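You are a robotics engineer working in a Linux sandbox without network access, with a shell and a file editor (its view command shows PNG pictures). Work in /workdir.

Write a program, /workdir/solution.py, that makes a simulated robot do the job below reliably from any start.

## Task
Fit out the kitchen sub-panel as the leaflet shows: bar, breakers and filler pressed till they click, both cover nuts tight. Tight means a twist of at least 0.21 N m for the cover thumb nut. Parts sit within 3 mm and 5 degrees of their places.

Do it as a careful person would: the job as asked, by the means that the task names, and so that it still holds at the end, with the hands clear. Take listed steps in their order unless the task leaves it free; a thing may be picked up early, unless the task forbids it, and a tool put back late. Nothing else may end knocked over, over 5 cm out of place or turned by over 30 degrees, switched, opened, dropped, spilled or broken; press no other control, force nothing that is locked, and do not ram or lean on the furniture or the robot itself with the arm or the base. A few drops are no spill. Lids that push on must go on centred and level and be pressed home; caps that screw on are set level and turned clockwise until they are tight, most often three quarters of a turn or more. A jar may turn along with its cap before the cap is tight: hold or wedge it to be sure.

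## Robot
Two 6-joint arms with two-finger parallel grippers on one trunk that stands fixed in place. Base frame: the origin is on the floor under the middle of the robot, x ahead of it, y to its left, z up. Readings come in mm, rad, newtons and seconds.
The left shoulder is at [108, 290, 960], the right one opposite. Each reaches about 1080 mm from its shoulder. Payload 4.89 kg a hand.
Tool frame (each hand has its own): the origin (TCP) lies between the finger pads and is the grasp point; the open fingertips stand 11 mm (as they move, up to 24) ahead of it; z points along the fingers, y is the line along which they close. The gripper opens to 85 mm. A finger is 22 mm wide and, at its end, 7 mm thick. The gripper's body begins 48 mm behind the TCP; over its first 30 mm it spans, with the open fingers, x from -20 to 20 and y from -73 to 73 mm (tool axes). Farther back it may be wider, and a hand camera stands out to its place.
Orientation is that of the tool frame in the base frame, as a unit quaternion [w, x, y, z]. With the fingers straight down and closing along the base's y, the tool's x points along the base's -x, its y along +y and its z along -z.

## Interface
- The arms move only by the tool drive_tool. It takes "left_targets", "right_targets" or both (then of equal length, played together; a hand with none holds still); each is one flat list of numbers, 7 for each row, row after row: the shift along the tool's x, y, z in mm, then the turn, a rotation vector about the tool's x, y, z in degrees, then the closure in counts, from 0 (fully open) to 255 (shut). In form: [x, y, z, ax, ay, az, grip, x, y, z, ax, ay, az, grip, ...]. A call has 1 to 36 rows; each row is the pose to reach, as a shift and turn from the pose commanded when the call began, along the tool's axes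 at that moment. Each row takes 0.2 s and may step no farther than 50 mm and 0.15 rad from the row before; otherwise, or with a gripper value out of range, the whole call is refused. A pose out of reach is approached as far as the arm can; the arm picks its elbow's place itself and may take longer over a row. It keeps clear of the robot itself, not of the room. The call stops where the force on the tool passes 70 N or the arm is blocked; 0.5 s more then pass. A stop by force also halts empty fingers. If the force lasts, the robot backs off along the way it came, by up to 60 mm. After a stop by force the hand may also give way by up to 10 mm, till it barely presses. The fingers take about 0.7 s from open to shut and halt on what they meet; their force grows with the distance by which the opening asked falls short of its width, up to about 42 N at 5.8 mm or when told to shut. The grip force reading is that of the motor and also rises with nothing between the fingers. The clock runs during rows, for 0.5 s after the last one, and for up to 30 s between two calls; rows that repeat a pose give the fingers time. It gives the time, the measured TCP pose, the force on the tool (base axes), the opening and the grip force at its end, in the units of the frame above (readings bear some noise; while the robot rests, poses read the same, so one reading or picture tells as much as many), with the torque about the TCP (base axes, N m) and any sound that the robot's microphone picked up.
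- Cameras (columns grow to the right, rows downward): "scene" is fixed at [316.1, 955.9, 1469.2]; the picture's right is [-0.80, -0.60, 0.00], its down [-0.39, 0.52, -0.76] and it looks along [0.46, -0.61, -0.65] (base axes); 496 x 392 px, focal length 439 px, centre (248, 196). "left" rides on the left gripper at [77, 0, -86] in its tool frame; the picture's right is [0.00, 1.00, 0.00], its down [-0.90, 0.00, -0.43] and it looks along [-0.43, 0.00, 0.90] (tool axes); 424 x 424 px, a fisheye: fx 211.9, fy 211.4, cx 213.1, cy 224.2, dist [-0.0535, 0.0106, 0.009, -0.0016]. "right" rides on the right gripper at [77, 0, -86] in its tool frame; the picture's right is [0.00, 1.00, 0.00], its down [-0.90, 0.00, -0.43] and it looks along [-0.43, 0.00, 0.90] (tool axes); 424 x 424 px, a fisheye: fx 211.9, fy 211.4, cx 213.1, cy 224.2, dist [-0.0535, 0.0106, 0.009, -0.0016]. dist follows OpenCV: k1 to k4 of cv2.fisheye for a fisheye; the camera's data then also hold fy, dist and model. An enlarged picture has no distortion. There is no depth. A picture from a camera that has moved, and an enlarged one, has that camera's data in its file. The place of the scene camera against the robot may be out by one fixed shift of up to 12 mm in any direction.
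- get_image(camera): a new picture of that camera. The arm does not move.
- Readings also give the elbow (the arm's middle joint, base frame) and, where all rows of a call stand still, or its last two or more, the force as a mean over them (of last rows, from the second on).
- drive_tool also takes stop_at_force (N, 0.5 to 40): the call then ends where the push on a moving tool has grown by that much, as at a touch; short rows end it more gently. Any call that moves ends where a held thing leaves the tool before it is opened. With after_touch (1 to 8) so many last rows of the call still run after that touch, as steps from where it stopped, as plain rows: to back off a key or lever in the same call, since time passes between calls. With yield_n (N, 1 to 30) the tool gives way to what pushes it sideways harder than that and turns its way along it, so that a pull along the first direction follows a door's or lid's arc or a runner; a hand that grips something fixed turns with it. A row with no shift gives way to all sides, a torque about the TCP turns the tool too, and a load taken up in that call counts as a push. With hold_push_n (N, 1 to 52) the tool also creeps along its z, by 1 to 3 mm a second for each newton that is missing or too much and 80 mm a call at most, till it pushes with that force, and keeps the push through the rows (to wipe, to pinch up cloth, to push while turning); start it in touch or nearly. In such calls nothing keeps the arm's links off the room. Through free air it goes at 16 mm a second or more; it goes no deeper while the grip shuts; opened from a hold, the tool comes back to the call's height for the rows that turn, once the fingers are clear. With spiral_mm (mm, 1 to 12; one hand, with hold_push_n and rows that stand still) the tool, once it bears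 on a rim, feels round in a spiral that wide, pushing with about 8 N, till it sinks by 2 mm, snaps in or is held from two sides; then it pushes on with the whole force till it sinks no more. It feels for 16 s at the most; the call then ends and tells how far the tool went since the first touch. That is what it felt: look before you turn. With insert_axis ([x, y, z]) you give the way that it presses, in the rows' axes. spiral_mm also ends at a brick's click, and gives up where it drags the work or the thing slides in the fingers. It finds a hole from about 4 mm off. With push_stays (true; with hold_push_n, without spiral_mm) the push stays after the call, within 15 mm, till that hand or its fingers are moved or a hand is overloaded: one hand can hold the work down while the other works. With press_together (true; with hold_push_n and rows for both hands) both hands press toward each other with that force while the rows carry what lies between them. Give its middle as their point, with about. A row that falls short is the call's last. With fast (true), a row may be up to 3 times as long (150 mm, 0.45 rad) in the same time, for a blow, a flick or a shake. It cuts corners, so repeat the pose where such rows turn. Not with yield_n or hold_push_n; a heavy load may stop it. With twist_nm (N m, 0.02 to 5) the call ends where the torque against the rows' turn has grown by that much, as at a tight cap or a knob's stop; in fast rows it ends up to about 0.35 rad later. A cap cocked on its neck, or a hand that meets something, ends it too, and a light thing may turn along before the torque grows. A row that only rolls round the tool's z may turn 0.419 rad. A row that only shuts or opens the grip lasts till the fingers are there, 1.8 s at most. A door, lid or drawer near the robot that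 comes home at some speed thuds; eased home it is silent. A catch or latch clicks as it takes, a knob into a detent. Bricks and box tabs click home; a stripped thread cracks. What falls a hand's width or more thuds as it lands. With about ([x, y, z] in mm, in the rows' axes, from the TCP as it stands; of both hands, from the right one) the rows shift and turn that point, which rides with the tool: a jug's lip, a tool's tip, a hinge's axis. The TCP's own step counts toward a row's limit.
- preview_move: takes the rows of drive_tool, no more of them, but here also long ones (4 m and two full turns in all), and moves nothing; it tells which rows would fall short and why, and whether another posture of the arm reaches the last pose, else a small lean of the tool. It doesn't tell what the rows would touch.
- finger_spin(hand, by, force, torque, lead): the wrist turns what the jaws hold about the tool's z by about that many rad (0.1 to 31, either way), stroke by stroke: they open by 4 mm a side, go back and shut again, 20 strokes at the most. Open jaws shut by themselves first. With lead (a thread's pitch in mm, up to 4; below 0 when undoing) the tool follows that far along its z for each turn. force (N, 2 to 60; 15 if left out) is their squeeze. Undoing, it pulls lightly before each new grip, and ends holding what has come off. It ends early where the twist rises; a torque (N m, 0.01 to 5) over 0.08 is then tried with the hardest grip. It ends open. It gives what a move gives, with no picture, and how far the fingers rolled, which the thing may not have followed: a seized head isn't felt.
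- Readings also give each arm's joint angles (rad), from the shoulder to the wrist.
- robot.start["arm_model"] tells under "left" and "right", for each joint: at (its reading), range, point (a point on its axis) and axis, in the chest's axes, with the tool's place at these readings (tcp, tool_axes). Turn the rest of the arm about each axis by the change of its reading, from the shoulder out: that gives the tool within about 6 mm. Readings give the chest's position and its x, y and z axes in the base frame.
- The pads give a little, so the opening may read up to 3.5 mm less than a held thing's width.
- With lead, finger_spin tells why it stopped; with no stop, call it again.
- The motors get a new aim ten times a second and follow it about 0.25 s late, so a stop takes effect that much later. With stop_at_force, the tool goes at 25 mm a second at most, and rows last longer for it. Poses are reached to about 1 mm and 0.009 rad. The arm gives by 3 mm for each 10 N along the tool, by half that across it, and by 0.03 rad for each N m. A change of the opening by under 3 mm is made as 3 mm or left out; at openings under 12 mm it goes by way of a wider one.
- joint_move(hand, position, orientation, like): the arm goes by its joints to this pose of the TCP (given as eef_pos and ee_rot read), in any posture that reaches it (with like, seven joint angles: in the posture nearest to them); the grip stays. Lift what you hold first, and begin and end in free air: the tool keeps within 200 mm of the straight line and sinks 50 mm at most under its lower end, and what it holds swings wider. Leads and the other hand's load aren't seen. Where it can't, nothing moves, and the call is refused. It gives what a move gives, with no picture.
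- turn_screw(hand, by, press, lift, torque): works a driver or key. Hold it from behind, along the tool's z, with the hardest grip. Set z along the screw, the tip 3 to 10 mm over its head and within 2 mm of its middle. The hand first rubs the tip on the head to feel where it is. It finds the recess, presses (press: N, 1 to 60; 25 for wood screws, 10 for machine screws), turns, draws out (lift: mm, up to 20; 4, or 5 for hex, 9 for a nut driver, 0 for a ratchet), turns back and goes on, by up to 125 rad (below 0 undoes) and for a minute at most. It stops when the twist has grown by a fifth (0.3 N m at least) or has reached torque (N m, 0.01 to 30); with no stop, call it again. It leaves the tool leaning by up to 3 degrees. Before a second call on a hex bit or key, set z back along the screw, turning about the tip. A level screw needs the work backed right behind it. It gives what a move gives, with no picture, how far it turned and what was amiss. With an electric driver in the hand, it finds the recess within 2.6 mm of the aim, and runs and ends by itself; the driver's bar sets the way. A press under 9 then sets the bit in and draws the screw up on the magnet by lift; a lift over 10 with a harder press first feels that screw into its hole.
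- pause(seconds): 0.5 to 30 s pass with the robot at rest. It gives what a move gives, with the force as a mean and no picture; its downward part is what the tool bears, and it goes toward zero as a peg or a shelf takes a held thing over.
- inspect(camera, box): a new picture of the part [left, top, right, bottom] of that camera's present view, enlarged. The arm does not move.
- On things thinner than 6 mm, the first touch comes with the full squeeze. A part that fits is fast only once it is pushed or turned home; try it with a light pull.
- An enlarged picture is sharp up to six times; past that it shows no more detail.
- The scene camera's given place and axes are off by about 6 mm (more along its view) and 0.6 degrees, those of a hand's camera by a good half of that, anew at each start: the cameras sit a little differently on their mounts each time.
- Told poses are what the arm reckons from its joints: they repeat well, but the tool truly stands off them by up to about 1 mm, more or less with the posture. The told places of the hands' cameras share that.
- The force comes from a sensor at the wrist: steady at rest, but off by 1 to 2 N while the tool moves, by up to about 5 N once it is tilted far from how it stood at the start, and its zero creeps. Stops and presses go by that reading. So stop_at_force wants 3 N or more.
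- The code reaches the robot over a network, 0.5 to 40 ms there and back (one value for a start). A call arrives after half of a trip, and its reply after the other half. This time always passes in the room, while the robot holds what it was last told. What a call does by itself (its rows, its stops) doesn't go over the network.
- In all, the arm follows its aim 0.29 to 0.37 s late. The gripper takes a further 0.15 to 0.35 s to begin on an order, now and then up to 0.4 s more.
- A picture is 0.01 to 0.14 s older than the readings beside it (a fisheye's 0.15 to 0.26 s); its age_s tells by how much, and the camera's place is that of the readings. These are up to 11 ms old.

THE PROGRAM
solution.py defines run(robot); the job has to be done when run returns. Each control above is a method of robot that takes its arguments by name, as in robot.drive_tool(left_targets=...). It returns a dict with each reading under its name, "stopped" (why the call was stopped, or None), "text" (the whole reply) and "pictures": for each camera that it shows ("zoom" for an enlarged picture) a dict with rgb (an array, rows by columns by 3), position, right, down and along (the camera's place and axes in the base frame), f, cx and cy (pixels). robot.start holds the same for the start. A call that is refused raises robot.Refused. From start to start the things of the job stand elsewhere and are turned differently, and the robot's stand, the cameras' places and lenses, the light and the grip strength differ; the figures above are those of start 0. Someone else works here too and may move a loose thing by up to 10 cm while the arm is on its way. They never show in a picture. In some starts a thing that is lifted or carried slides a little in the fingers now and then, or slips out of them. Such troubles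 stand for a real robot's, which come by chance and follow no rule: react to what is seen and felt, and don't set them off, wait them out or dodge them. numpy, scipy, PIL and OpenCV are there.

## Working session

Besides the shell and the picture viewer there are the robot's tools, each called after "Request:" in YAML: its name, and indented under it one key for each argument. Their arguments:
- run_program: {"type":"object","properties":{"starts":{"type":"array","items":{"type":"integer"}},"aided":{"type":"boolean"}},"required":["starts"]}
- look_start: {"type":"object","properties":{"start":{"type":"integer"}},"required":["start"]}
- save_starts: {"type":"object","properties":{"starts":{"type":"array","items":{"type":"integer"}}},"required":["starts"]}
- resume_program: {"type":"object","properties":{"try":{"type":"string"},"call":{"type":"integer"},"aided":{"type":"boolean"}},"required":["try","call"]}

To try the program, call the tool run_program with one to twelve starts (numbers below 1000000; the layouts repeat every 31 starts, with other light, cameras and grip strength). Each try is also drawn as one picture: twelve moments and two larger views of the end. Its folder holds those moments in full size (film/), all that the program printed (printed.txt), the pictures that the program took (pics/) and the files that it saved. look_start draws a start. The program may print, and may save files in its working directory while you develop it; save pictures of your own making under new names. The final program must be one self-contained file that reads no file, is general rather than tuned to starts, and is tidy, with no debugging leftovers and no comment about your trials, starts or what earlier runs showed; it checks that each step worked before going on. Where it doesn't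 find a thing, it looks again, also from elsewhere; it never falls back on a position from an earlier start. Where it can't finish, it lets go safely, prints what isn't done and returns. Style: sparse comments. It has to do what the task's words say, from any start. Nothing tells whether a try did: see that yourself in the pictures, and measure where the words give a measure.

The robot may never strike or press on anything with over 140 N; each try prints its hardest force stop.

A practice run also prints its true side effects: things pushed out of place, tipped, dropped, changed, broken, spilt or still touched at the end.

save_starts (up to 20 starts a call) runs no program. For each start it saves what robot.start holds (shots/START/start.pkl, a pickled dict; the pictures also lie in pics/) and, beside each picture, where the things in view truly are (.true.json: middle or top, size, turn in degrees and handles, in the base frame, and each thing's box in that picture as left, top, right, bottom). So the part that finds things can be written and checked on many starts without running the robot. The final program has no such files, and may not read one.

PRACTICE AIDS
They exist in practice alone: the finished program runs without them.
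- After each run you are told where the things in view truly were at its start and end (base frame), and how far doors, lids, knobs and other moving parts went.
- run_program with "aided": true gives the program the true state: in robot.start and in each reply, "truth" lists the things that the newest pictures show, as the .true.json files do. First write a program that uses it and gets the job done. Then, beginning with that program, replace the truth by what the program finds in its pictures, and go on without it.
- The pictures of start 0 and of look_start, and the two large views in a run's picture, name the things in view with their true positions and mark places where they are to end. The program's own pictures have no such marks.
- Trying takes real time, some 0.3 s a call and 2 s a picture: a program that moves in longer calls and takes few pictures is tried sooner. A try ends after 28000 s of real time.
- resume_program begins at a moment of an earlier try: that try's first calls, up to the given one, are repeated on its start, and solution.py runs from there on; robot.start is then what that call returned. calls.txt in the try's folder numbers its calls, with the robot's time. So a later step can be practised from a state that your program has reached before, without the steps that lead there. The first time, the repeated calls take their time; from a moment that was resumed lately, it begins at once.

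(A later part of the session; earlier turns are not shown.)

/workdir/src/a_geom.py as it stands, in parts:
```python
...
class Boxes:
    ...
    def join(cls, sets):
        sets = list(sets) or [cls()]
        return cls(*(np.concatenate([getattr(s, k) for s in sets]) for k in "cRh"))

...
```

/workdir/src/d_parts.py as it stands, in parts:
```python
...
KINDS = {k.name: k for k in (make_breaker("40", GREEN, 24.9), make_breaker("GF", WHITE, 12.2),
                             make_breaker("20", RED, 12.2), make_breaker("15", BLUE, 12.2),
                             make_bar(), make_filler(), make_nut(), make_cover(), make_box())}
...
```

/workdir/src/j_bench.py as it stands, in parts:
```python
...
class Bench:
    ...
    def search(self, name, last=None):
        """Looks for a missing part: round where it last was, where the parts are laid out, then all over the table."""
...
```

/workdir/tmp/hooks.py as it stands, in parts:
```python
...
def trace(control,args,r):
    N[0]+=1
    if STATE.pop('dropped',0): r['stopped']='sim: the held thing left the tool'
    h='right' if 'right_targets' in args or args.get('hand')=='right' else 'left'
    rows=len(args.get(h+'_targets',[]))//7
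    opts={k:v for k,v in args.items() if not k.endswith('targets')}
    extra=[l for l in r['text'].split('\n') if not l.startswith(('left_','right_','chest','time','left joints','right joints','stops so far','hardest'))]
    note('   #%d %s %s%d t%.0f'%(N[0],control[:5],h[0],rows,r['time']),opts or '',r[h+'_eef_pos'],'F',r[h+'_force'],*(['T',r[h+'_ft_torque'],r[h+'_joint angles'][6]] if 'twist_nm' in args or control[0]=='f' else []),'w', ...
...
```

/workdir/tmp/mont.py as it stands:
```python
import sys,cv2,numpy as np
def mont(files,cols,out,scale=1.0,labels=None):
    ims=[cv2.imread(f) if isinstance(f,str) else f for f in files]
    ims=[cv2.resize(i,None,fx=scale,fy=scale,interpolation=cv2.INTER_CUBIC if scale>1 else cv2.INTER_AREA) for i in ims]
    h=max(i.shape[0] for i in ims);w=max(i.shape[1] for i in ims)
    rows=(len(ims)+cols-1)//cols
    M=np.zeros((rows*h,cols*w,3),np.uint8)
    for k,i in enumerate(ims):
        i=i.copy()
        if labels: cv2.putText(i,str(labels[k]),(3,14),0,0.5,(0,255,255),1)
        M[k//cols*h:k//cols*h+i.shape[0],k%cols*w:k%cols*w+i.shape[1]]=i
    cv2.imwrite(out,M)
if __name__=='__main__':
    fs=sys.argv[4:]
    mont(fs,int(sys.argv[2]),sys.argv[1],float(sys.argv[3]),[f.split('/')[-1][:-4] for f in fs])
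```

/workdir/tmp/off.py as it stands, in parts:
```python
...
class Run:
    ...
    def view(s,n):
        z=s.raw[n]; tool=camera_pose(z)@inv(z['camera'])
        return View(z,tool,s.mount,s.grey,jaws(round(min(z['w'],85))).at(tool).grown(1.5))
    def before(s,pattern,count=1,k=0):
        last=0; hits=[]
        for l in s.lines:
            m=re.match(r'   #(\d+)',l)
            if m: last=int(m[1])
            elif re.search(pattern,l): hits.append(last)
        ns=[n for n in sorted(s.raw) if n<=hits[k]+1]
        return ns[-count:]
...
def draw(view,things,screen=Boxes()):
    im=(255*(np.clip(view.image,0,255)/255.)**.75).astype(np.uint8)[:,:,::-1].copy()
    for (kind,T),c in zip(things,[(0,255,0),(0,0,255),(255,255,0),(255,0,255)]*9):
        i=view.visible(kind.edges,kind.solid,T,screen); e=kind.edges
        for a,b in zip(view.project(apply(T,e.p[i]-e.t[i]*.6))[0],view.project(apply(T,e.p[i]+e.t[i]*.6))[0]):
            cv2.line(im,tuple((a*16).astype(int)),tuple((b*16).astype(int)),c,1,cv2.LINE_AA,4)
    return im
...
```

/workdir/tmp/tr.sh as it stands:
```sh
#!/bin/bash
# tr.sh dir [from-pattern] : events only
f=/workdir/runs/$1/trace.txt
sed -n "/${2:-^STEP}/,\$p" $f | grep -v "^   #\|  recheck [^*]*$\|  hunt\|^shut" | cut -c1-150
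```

```bash
cd /workdir; for s in 62 67; do echo == $s; tmp/tr.sh 025_start$s | grep -v "watch" | grep -B24 -A8 -m1 "GF did not" | cut -c1-110; done
```

```text
== 62
found GF [-32.72 -16.66  49.98] 11.02
  recheck GF 0.79 14.13 14.04 *
MOVE GF [-33.05 -12.31  57.24] tilt 8.54 w 44 58 slope 8.54 
  hover 0.59 1.14 2.20
  sight GF 0.56 [-0.49 -0.    0.07]
SLIDE GF 0.62 [ 4.14 -0.   -0.38] 0.00 down [-0. -0.  1.]
  box [0.49 0.16 0.  ] 0.09 0.89
landed [ 0.69  0.09 19.96] [-0.06 -0.16  0.18] for [-0. -0. -0.]
landed [-0.34  0.48 19.77] [ 0.02 -0.08 -0.31] for [-0.3 -0.  -0. ]
landed [ 0.02  0.09 19.76] [-0.06 -0.16  0.02] for [-0.3 -0.3 -0. ]
landed [-0.77 -0.71 19.54] [-0.14  0.08  0.02] for [-0.3 -0.6 -0. ]
landed [ 0.24 -0.22 19.9 ] [0.26 0.33 0.02] for [ 0.3 -0.6 -0. ]
SLIDE GF 0.62 [ 0.33 -0.01  1.92] 0.00 down [-0.01  0.01  1.  ]
landed [ 0.63 -0.78 17.96] [ 0.1  -0.16 -0.07] for [ 0.3 -0.9 -0. ]
landed [ 0.29  1.22 17.87] [ 0.18 -0.08  0.18] for [ 0.3  0.9 -0. ]
landed [-0.79  0.21 17.97] [ 0.18 -0.08  0.02] for [-0.9  0.3 -0. ]
landed [ 0.33 -1.48 17.75] [ 0.02 -0.08 -0.07] for [-0.  -1.2 -0. ]
landed [ 1.42  0.72 18.25] [ 0.02 -0.08 -0.07] for [ 0.9  0.6 -0. ]
landed [-0.3  -0.99 17.97] [0.1  0.   0.18] for [-0.3 -0.9 -0. ]
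landed [-1.19  1.11 17.85] [0.02 0.08 0.02] for [-0.6  1.2 -0. ]
landed [ 1.52 -0.27 18.04] [-0.06  0.16  0.02] for [ 1.2 -0.3 -0. ]
landed [ 0.21  0.62 17.94] [-0.06  0.16  0.02] for [ 0.6  0.6 -0. ]
landed [-1.18 -0.39 17.75] [0.02 0.08 0.02] for [-1.2 -0.3 -0. ]
landed [ 0.21  1.02 17.94] [-0.14  0.08  0.02] for [-0.3  1.2 -0. ]
TROUBLE the GF did not go into its seat
  recheck GF 0.81 6.13 1.05 *
MOVE GF [ -44.9 -254.    34.5] tilt 0.00 w 44 58 slope 0.00 
  hover 0.91 0.13 0.16
  sight GF 0.93 [0.08 0.01 0.07]
SLIDE GF 0.91 [-0.04  0.    6.51] 0.00 down [0. 0. 1.]
  box [-0.17  0.09  0.  ] -0.06 0.85
landed [0.27 0.23 0.99] [ 0.   -0.16 -0.  ] for [-0. -0. -0.]
seated GF 0.78 [-0.66  0.11  0.18] [-0.16  0.5  -0.08]
== 67
TROUBLE a part slipped out of the left hand
found GF [-32.    61.89  50.3 ] 6.25
  recheck GF 0.72 6.46 8.99 *
MOVE GF [-32.15  63.84  52.17] tilt 2.45 w 44 58 slope 2.45 
  hover 0.69 1.65 0.68
  sight GF 0.82 [ 0.47 -0.    2.55]
  box [ 0.56 -0.08  0.  ] -0.05 0.76
landed [-0.83  0.26  4.81] [-0.02  0.32 -0.21] for [-0. -0. -0.]
landed [0.33 0.35 9.71] [-0.02 -0.16  0.12] for [ 0.3 -0.  -0. ]
landed [-0.37 -0.45  8.01] [ 0.06 -0.08  0.12] for [-0.  -0.6 -0. ]
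landed [-0.45 -0.15  8.3 ] [-0.1   0.08 -0.05] for [ 0.6 -0.3 -0. ]
landed [-0.25  0.35  8.8 ] [-0.1   0.08 -0.13] for [ 0.6 -0.3 -0. ]
landed [-0.15 -0.45  9.  ] [-0.1  -0.08 -0.21] for [ 0.6 -0.6 -0. ]
landed [-0.25  0.34  9.12] [0.22 0.24 0.04] for [ 0.9 -0.3 -0. ]
landed [-0.35 -0.26  8.22] [0.22 0.24 0.12] for [ 0.9 -0.3 -0. ]
landed [-0.15 -0.55  7.71] [ 0.06  0.08 -0.05] for [ 0.9 -0.3 -0. ]
landed [-0.06 -0.04  8.49] [-0.18  0.16  0.12] for [ 0.9 -0.3 -0. ]
landed [-0.25 -0.06  8.22] [0.22 0.24 0.12] for [ 0.9 -0.3 -0. ]
landed [-0.34 -0.25  8.4 ] [-0.02  0.16 -0.21] for [ 0.9 -0.3 -0. ]
landed [-0.74  0.14  5.01] [ 0.14  0.32 -0.05] for [ 0.9 -0.3 -0. ]
landed [-0.54 -0.05  4.91] [0.06 0.41 0.12] for [ 0.9 -0.3 -0. ]
landed [ 0.34 -0.44  9.1 ] [-0.18  0.    0.12] for [ 0.9 -0.3 -0. ]
landed [ 0.17 -0.15  9.01] [-0.02  0.32 -0.05] for [ 1.2 -0.  -0. ]
SLIDE GF 0.88 [-0.79 -0.05  1.71] 0.00 down [ 0. -0.  1.]
TROUBLE the GF did not go into its seat
  recheck GF 0.77 1.37 0.38 *
MOVE GF [ -59.05 -356.38   34.5 ] tilt 0.00 w 44 58 slope 0.00 
  hover 0.89 0.73 0.78
  sight GF 0.83 [ 0.04 -0.05  0.  ]
  box [-0.4   0.16  0.  ] -0.02 0.77
landed [ 0.21 -0.06  3.4 ] [-0.   -0.24  0.14] for [-0. -0. -0.]
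seated GF 0.72 [-0.5  -0.   -0.07] [ 0.02  0.6  -0.23]
STEP 20 breaker in slot 4
```

```bash
cd /workdir; tmp/tr.sh 025_start62 "STEP right thumb" | grep -v "watch" | awk '/^landed/{n++; if(n>3)next} !/^landed/{n=0} {print}' | cut -c1-120 | head -48; for s in 68 72; do echo == $s; tmp/tr.sh 025_start$s "STEP left thumb" | grep -v "watch" | awk '/^landed/{n++; if(n>3)next} !/^landed/{n=0} {print}'| grep -B14 -A7 -m1 "nut did not" | cut -c1-110; done
```

```text
STEP right thumb nut
  recheck nut 0.77 0.69 136.12 *
MOVE nut [ 153.19 -248.52    8.  ] tilt 0.00 w 26.80 34 slope 37.50  [-100. -325.    8.] 0.00
  hover 0.86 0.55 0.00
  sight nut 0.78 [ 2.27  0.03 -1.99]
SLIDE nut 0.68 [ 2.11  0.02 -1.67] 0.00 down [-0.61 -0.    0.79]
  recheck nut 0.87 0.80 2.88 *
MOVE nut [ -99.4  -325.45    8.  ] tilt 0.00 w 26.80 40 slope 0.00 
  hover 0.89 0.33 0.07
  sight nut 0.90 [ 0.64  0.01 -0.74]
  box [ 0.18 -0.15  0.  ] 0.01 0.28
DROP right thumb nut 12 24 {'stop_at_force': 5}
TROUBLE a part slipped out of the left hand
TROUBLE a part slipped out of the left hand
found nut [  13.63 -192.54    8.  ] 0.00
  recheck nut 0.85 0.61 1.56 *
MOVE nut [  13.55 -192.11    8.  ] tilt 0.00 w 26.80 40 slope 0.00 
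  hover 0.81 0.12 0.09
  sight nut 0.94 [ 0.23  0.   -0.63]
  box [ 0.14 -0.62  0.  ] -0.00 0.30
landed [ 0.33  0.95 10.8 ] [ 0.29 -0.05  0.32] for [-0. -0. -0.]
landed [ 0.36  1.11 10.5 ] [-0.29  0.27 -0.02] for [-0. -0. -0.]
landed [ 0.24  0.62 11.3 ] [-0.04 -0.38  0.09] for [-0.  -0.3 -0. ]
TROUBLE the nut did not go into its seat
TROUBLE a part slipped out of the left hand
found nut [ -17.95 -240.58    8.  ] 0.00
  recheck nut 0.86 0.58 0.96 *
MOVE nut [ -18.09 -240.22    8.  ] tilt 0.00 w 26.80 40 slope 0.00 
  hover 0.88 0.78 0.03
  sight nut 0.91 [ 0.41  0.03 -0.87]
  box [-0.94 -0.4  -0.  ] -0.06 0.29
landed [ 0.72  0.1  10.9 ] [ 0.11 -0.13  0.09] for [-0. -0. -0.]
landed [ 0.72  0.3  10.9 ] [ 0.11 -0.13  0.09] for [-0.3 -0.  -0. ]
landed [ 0.42  0.5  10.9 ] [ 0.11 -0.13 -0.37] for [-0.3 -0.  -0. ]
TROUBLE the nut did not go into its seat
  recheck nut 0.88 1.33 5.34 *
MOVE nut [-100.76 -324.31    8.  ] tilt 0.00 w 26.80 40 slope 0.00 
  hover 0.91 0.33 0.11
  sight nut 0.90 [-0.11  0.01 -0.54]
  box [-0.57 -0.73 -0.  ] -0.04 0.30
landed [-1.05 -0.4  10.5 ] [-0.11 -0.13  0.32] for [-0. -0. -0.]
landed [-0.85 -0.29 11.  ] [-0.11 -0.13 -0.25] for [-0. -0. -0.]
landed [-0.42 -0.56 11.2 ] [ 0.34  0.22 -0.25] for [ 0.3 -0.  -0. ]
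TROUBLE the nut did not go into its seat
  recheck nut 0.87 1.38 3.72 *
MOVE nut [ -99.31 -324.39    8.  ] tilt 0.00 w 26.80 40 slope 0.00 
  hover 0.87 0.18 0.04
  sight nut 0.86 [ 0.35  0.02 -0.73]
== 68
MOVE nut [-224.79 -278.75    8.  ] tilt 0.00 w 26.80 40 slope 0.00 
  hover 0.84 0.25 0.14
  sight nut 0.90 [ 0.35 -0.03 -0.16]
DROP left thumb nut 11 19 {}
TROUBLE a part slipped out of the left hand
found nut [25.07 48.93 69.05] 0.97
  recheck nut 0.88 0.52 1.23 *
MOVE nut [25.1  48.64 69.29] tilt 0.72 w 26.80 34 slope 0.72 
  hover 0.89 0.18 0.11
  sight nut 0.79 [ 0.39 -0.02 -0.19]
  box [-0.24  0.22 -0.  ] 0.02 0.28
landed [-0.44  0.18 11.38] [ 0.2  -0.12  0.03] for [-0. -0. -0.]
landed [-0.27 -0.32 11.69] [-0.28  0.27 -0.09] for [ 0.3 -0.3 -0. ]
landed [-0.07  0.2  11.88] [ 0.04 -0.07 -0.09] for [ 0.6 -0.  -0. ]
TROUBLE the nut did not go into its seat
  recheck nut 0.87 0.75 0.95 *
MOVE nut [ -99.64 -324.74    8.  ] tilt 0.00 w 26.80 40 slope 0.00 
  hover 0.88 0.20 0.09
  sight nut 0.86 [ 0.32 -0.03 -0.63]
  box [-0.24  0.53 -0.  ] 0.02 0.28
landed [-0.18 -0.32 11.1 ] [-0.23 -0.22  0.03] for [-0. -0. -0.]
landed [-0.35  0.5  10.9 ] [-0.    0.12  0.03] for [ 0.3  0.3 -0. ]
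== 72
  recheck nut 0.82 2.41 2.69 *
MOVE nut [-101.63 -281.46   13.22] tilt 90.40 w 26.80 40 slope 30.40  [-100. -325.    8.] 0.00
  hover 0.82 1.19 0.30
  sight nut 0.47 [ 0.19 -0.02  0.4 ]
TROUBLE a part slipped out of the left hand
found nut [ -45.51 -352.88    8.  ] 0.00
  recheck nut 0.86 0.85 3.85 *
MOVE nut [ -45.23 -352.95    8.  ] tilt 0.00 w 26.80 40 slope 0.00 
  hover 0.86 0.37 0.16
  sight nut 0.60 [ 0.09 -0.04  0.09]
  box [ 0.54 -0.02  0.  ] 0.03 0.27
landed [-0.03  0.2  10.7 ] [-0.16 -0.04 -0.  ] for [-0. -0. -0.]
landed [-0.    0.25 11.  ] [-0.06 -0.1  -0.34] for [-0.  -0.6 -0. ]
landed [ 0.51 -0.15 11.3 ] [-0.    0.   -0.34] for [ 0.3 -0.6 -0. ]
TROUBLE the nut did not go into its seat
SLIDE nut 0.69 [-2.2  -0.04  2.34] 2.46 down [-0. -0.  1.]
  recheck nut 0.85 0.71 0.93 *
MOVE nut [-100.55 -324.97    8.  ] tilt 0.00 w 26.80 40 slope 0.00 
  hover 0.92 0.62 0.03
  sight nut 0.59 [ 0.66 -0.04 -0.36]
  box [0.54 0.07 0.  ] 0.03 0.29
landed [-0.8   0.67  5.3 ] [-0.11  0.23 -0.12] for [-0. -0. -0.]
```

```bash
cd /workdir; cat > tmp/lands.py <<'E'
import sys,glob,re
pat=sys.argv[1]
for d in sorted(x for a in sys.argv[2:] for x in glob.glob('/workdir/runs/'+a)):
    step=None; out={}
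    for l in open(d+'/trace.txt'):
        if l.startswith('STEP'): step=l[5:].strip()
        if step and pat in step:
            if l.startswith('landed'):
                f=[float(x) for x in re.findall(r'-?\d+\.?\d*',l)]
                out.setdefault(step,[]).append('(%.1f,%.1f,%.0f)'%tuple(f[:3]))
            if l.startswith('TROUBLE') and 'seat' in l: out.setdefault(step,[]).append('|')
            if l.startswith('seated'): f=[float(x) for x in re.findall(r'-?\d+\.?\d*',l.split(' ',2)[2])]; out.setdefault(step,[]).append('S[%.1f,%.1f,%.1f]'%tuple(f[1:4]))
    for k,v in out.items(): print(d[-11:],k[:5],len([x for x in v if x[0]=='(']),' '.join(v[-4:]))
E
python3 tmp/lands.py nut '021*' '023*' '024*' '025*'; python3 - <<'E'
import re
for s in (62,):
  L=open(f'/workdir/runs/025_start{s}/trace.txt').read().split('STEP right thumb')[1].split('\n')
  print(' '.join('(%s,%s,%s)'%tuple(re.findall(r'-?\d+\.?\d*',l)[:3]) if l.startswith('landed') else '\n' for l in L if l.startswith(('landed','TROUBLE'))))
E
```

```text
/021_start0 left  2 (-0.6,-0.0,11) (0.0,0.5,5) S[0.2,-0.1,-0.1]
/021_start0 right 1 (0.4,-0.3,6) S[0.0,-0.1,0.1]
021_start17 left  1 (0.5,-0.1,4) S[-0.1,0.3,-0.2]
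021_start17 right 1 (0.3,0.2,6) S[0.5,0.3,-0.0]
/021_start2 left  1 (0.1,0.0,5) S[0.3,-0.2,-0.5]
/021_start2 right 1 (0.4,-0.0,5) S[0.1,-0.5,-0.2]
021_start21 left  1 (0.3,-0.4,6) S[0.1,0.3,-0.5]
021_start21 right 1 (0.2,-0.0,6) S[0.6,0.2,-0.4]
021_start25 left  1 (0.1,-0.2,5) S[0.2,0.1,0.2]
021_start25 right 1 (0.3,-0.0,6) S[-0.3,-0.1,0.6]
021_start27 left  1 (-0.5,-0.8,6) S[-0.1,0.1,-0.6]
021_start27 right 1 (0.4,0.2,6) S[-0.4,0.1,0.0]
021_start30 left  1 (0.3,-0.5,5) S[0.1,0.1,-0.1]
021_start30 right 1 (-0.3,0.3,6) S[0.1,0.1,0.3]
/021_start9 left  1 (-0.4,0.4,6) S[-0.1,0.2,-0.2]
/021_start9 right 1 (-0.1,0.2,6) S[-0.1,0.2,-0.5]
/023_start1 left  1 (0.1,-0.1,5) S[0.2,-0.0,-0.0]
/023_start1 right 2 (-0.0,-0.3,10) (-0.1,0.3,6) S[0.2,-0.0,0.1]
023_start10 left  1 (-0.4,-0.5,5) S[-0.1,0.1,-0.3]
023_start10 right 1 (-0.1,-0.4,5) S[0.0,-0.1,0.2]
023_start12 left  1 (-0.4,-0.1,6) S[-0.1,-0.1,0.4]
023_start12 right 1 (-0.5,-0.3,6) S[0.1,-0.1,0.6]
023_start13 left  1 (-0.2,0.1,5) S[0.4,0.1,-0.8]
023_start13 right 1 (0.3,-0.7,5) S[0.1,-0.0,-0.6]
023_start18 left  1 (-0.6,0.3,5) S[0.1,-0.1,-0.6]
023_start18 right 2 (0.1,-0.1,11) (0.6,0.7,6) S[-0.2,-0.3,-0.3]
023_start23 left  1 (0.4,0.6,6) S[0.1,-0.0,-1.0]
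023_start23 right 1 (-0.2,0.4,6) S[-0.4,0.1,-0.7]
/023_start3 left  1 (-0.6,-0.2,5) S[0.0,-0.3,0.1]
/023_start4 left  1 (0.2,-0.9,5) S[0.5,-0.2,-0.8]
/023_start4 right 1 (0.0,0.1,5) S[0.3,-0.2,-0.7]
/023_start5 left  1 (0.5,0.2,6) S[0.3,-0.2,-0.3]
/023_start5 right 1 (0.2,-0.6,5) S[0.2,0.1,-0.6]
/023_start6 left  1 (0.3,0.8,5) S[0.2,-0.0,1.1]
/023_start6 right 1 (-0.4,0.0,5) S[-0.0,0.1,0.6]
/023_start7 left  1 (0.1,0.4,5) S[-0.1,0.0,-0.4]
/023_start7 right 1 (-0.4,0.2,5) S[0.3,0.1,-0.2]
/023_start8 left  1 (-0.1,0.2,5) S[0.0,-0.1,-0.5]
/023_start8 right 1 (-0.4,0.2,6) S[-0.2,0.3,0.1]
024_start11 left  1 (0.3,-0.3,6) S[-0.1,0.1,0.6]
024_start11 right 1 (-0.0,-0.9,4) S[-0.0,-0.0,0.1]
024_start14 left  1 (0.4,-0.1,6) S[-0.0,0.3,-0.1]
024_start14 right 1 (-0.1,-0.5,6) S[0.3,0.1,-0.2]
025_start62 left  1 (-0.0,0.1,6) S[-0.0,0.2,-0.4]
025_start62 right 64 (-0.4,0.7,12) (0.0,-0.7,12) (0.2,-0.6,12) |
025_start63 left  1 (-0.5,0.3,5) S[-0.3,-0.2,0.6]
025_start63 right 1 (0.4,0.4,5) S[0.1,-0.2,0.2]
025_start64 left  1 (-0.1,0.3,6) S[-0.2,-0.1,-0.0]
025_start68 left  24 (0.1,-0.4,11) (0.1,-0.3,11) (-1.7,0.3,5) S[-1.2,0.8,-0.3]
025_start68 right 3 (0.4,0.7,10) (0.1,0.0,10) (-0.3,0.4,5) S[0.1,0.5,-0.0]
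025_start69 left  1 (0.5,-0.4,6) S[-0.2,-0.2,-0.7]
025_start69 right 1 (0.2,-0.1,5) S[-0.6,0.2,-0.4]
025_start71 left  1 (0.2,0.1,5) S[-0.1,0.1,0.4]
025_start71 right 1 (0.0,-0.2,5) S[0.3,-0.1,0.5]
025_start72 left  1 (0.8,-0.1,5) S[-0.2,0.2,-0.5]
025_start72 right 17 (-0.5,-0.0,11) | (-0.8,0.7,5) S[-0.2,-0.3,-0.2]

 
 (0.33,0.95,10.8) (0.36,1.11,10.5) (0.24,0.62,11.3) (0.09,0.85,10.9) (0.43,0.47,11.1) (-0.07,0.64,11.4) (0.41,0.03,11.5) (0.21,-0.07,11.7) (-0.16,0.17,11.3) (-0.19,-0.77,12.4) (-0.58,-0.89,12.2) (-0.23,0.49,11.1) (-0.39,0.28,11.4) (1.16,0.02,11.3) (0.78,0.27,11.) (0.94,-0.11,11.2) 
 
 (0.72,0.1,10.9) (0.72,0.3,10.9) (0.42,0.5,10.9) (0.42,0.4,11.) (0.34,-0.08,11.1) (-0.73,-0.41,12.4) (-0.18,0.59,11.4) (0.76,-0.3,11.1) (0.76,-0.1,11.1) (0.71,-0.6,11.2) (-0.64,0.23,12.1) (0.36,-0.36,11.4) (0.46,-0.46,11.5) (-0.13,-1.87,12.4) (-0.53,-0.67,12.3) (0.06,0.78,11.3) 
 (-1.05,-0.4,10.5) (-0.85,-0.29,11.) (-0.42,-0.56,11.2) (-0.11,-0.69,11.5) (-0.01,-0.29,11.5) (0.67,0.45,12.5) (-0.91,0.1,10.9) (-0.71,0.21,11.2) (-0.57,0.31,11.4) (0.04,-0.49,11.7) (0.23,1.07,12.5) (0.93,-0.02,12.5) (0.24,-1.03,11.7) (-1.07,0.26,10.9) (-1.37,0.4,11.) (0.9,-0.72,12.4) 
 (-0.66,-0.47,11.) (-0.41,-0.37,11.1) (-0.11,-0.27,11.2) (-0.51,0.23,11.5) (0.2,-0.57,11.6) (-0.41,-0.07,11.) (-0.27,0.23,11.3) (-0.21,0.07,11.6) (0.19,-0.13,11.9) (1.09,0.48,12.7) (-0.07,0.07,11.6) (-0.61,0.67,11.4) (-0.31,0.37,11.5) (-0.37,0.67,11.5) (0.04,-0.72,11.6) (0.24,-0.62,11.7) 
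```

```bash
cd /workdir/tmp; cat > t13.py <<'E'
from off import *
r=Run('025_start62')
i0=next(i for i,l in enumerate(r.lines) if l.startswith('STEP right thumb'))
def ns(pat,count):
    k0=sum(1 for l in r.lines[:i0] if re.search(pat,l)); k1=sum(1 for l in r.lines if re.search(pat,l))
    return [r.before(pat,count,k) for k in range(k0,k1)]
ims=[]
A=ns('^MOVE',2)[1:6]; B=ns('  sight',1)[1:6]; C=ns('  box',1)[:5]
crop=lambda im:cv2.resize(im[130:294,130:294],(330,330),interpolation=cv2.INTER_CUBIC)
ims+=[crop(draw(r.view(a[0]),[])) for a in A]+[crop(draw(r.view(a[1]),[])) for a in A]
ims+=[cv2.resize(draw(r.view(b[0]),[]),(330,330)) for b in B]
ims+=[cv2.resize(draw(r.view(b[0]),[(KINDS['box'],r.box)]),(330,330)) for b in C]
mont(ims,5,'/workdir/tmp/m.png')
E
python3 t13.py
```

```text
(no output)
```

View /workdir/tmp/m.png

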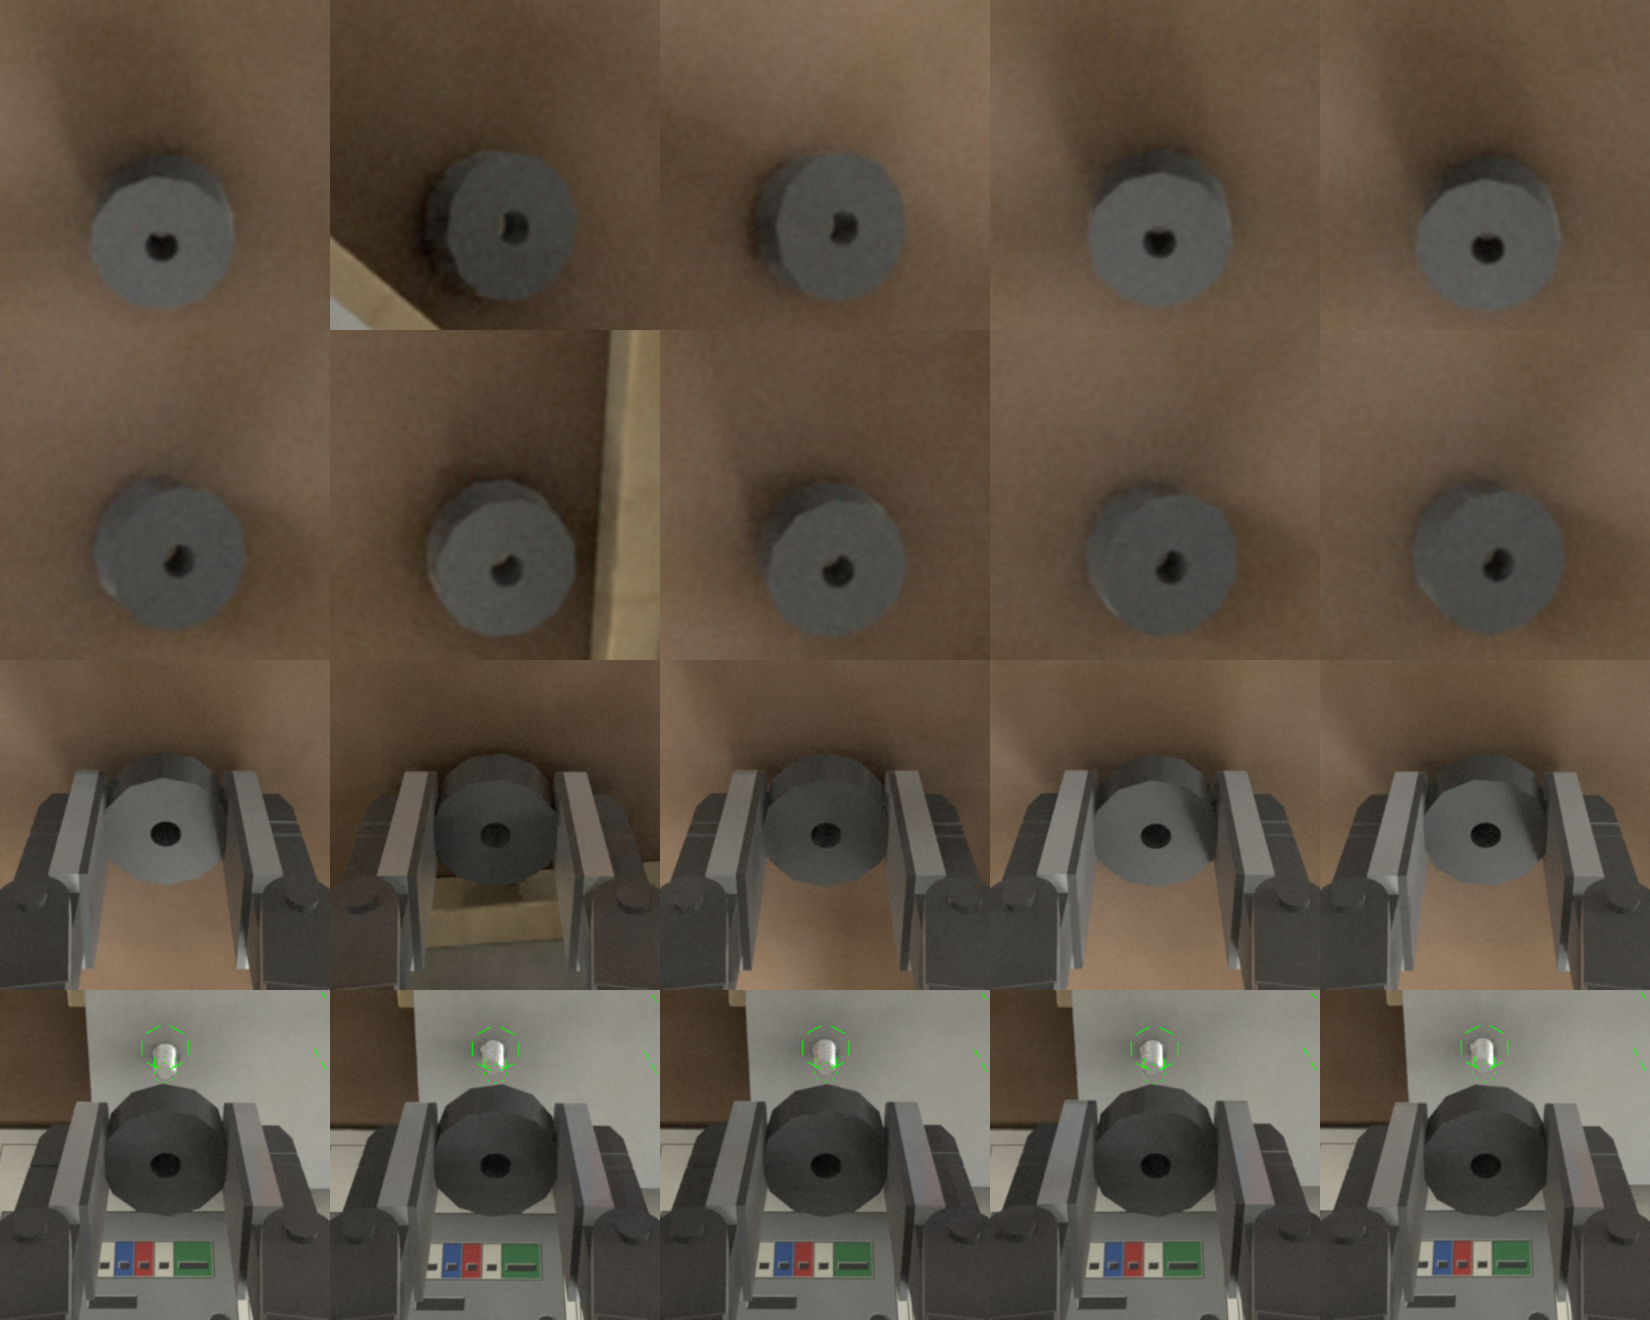

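```bash
cd /workdir && wc -l src/*.py && cat tmp/meddle.json | head -30
```

```text
   184 src/a_geom.py
    69 src/b_arm.py
    74 src/c_shape.py
   151 src/d_parts.py
   138 src/e_view.py
   219 src/f_hand.py
    99 src/g_fit.py
   212 src/h_find.py
   202 src/i_plan.py
   196 src/j_bench.py
   314 src/k_handle.py
   248 src/l_job.py
  2106 total
{"62": {"p": 0.5, "land": 0.1, "steps": [""]}, "63": {"p": 0.5, "land": 0.1, "steps": [""]}, "64": {"p": 0.5, "land": 0.1, "steps": [""]}, "65": {"p": 0.6, "land": 0.25, "steps": ["breaker"]}, "66": {"p": 0.6, "land": 0.25, "steps": ["breaker"]}, "67": {"p": 0.6, "land": 0.25, "steps": ["breaker"]}, "68": {"p": 0.8, "n": 2, "land": 0.3, "steps": ["cover", "filler", "nut"]}, "69": {"p": 0.8, "n": 2, "land": 0.3, "steps": ["cover", "filler", "nut"]}, "70": {"p": 0.8, "n": 2, "land": 0.3, "steps": ["cover", "filler", "nut"]}, "71": {"p": 0.8, "n": 3, "land": 0.3, "steps": ["bar", "filler", "cover"]}, "72": {"p": 0.8, "n": 3, "land": 0.3, "steps": ["bar", "filler", "cover"]}, "73": {"p": 0.8, "n": 3, "land": 0.3, "steps": ["bar", "filler", "cover"]}}
```

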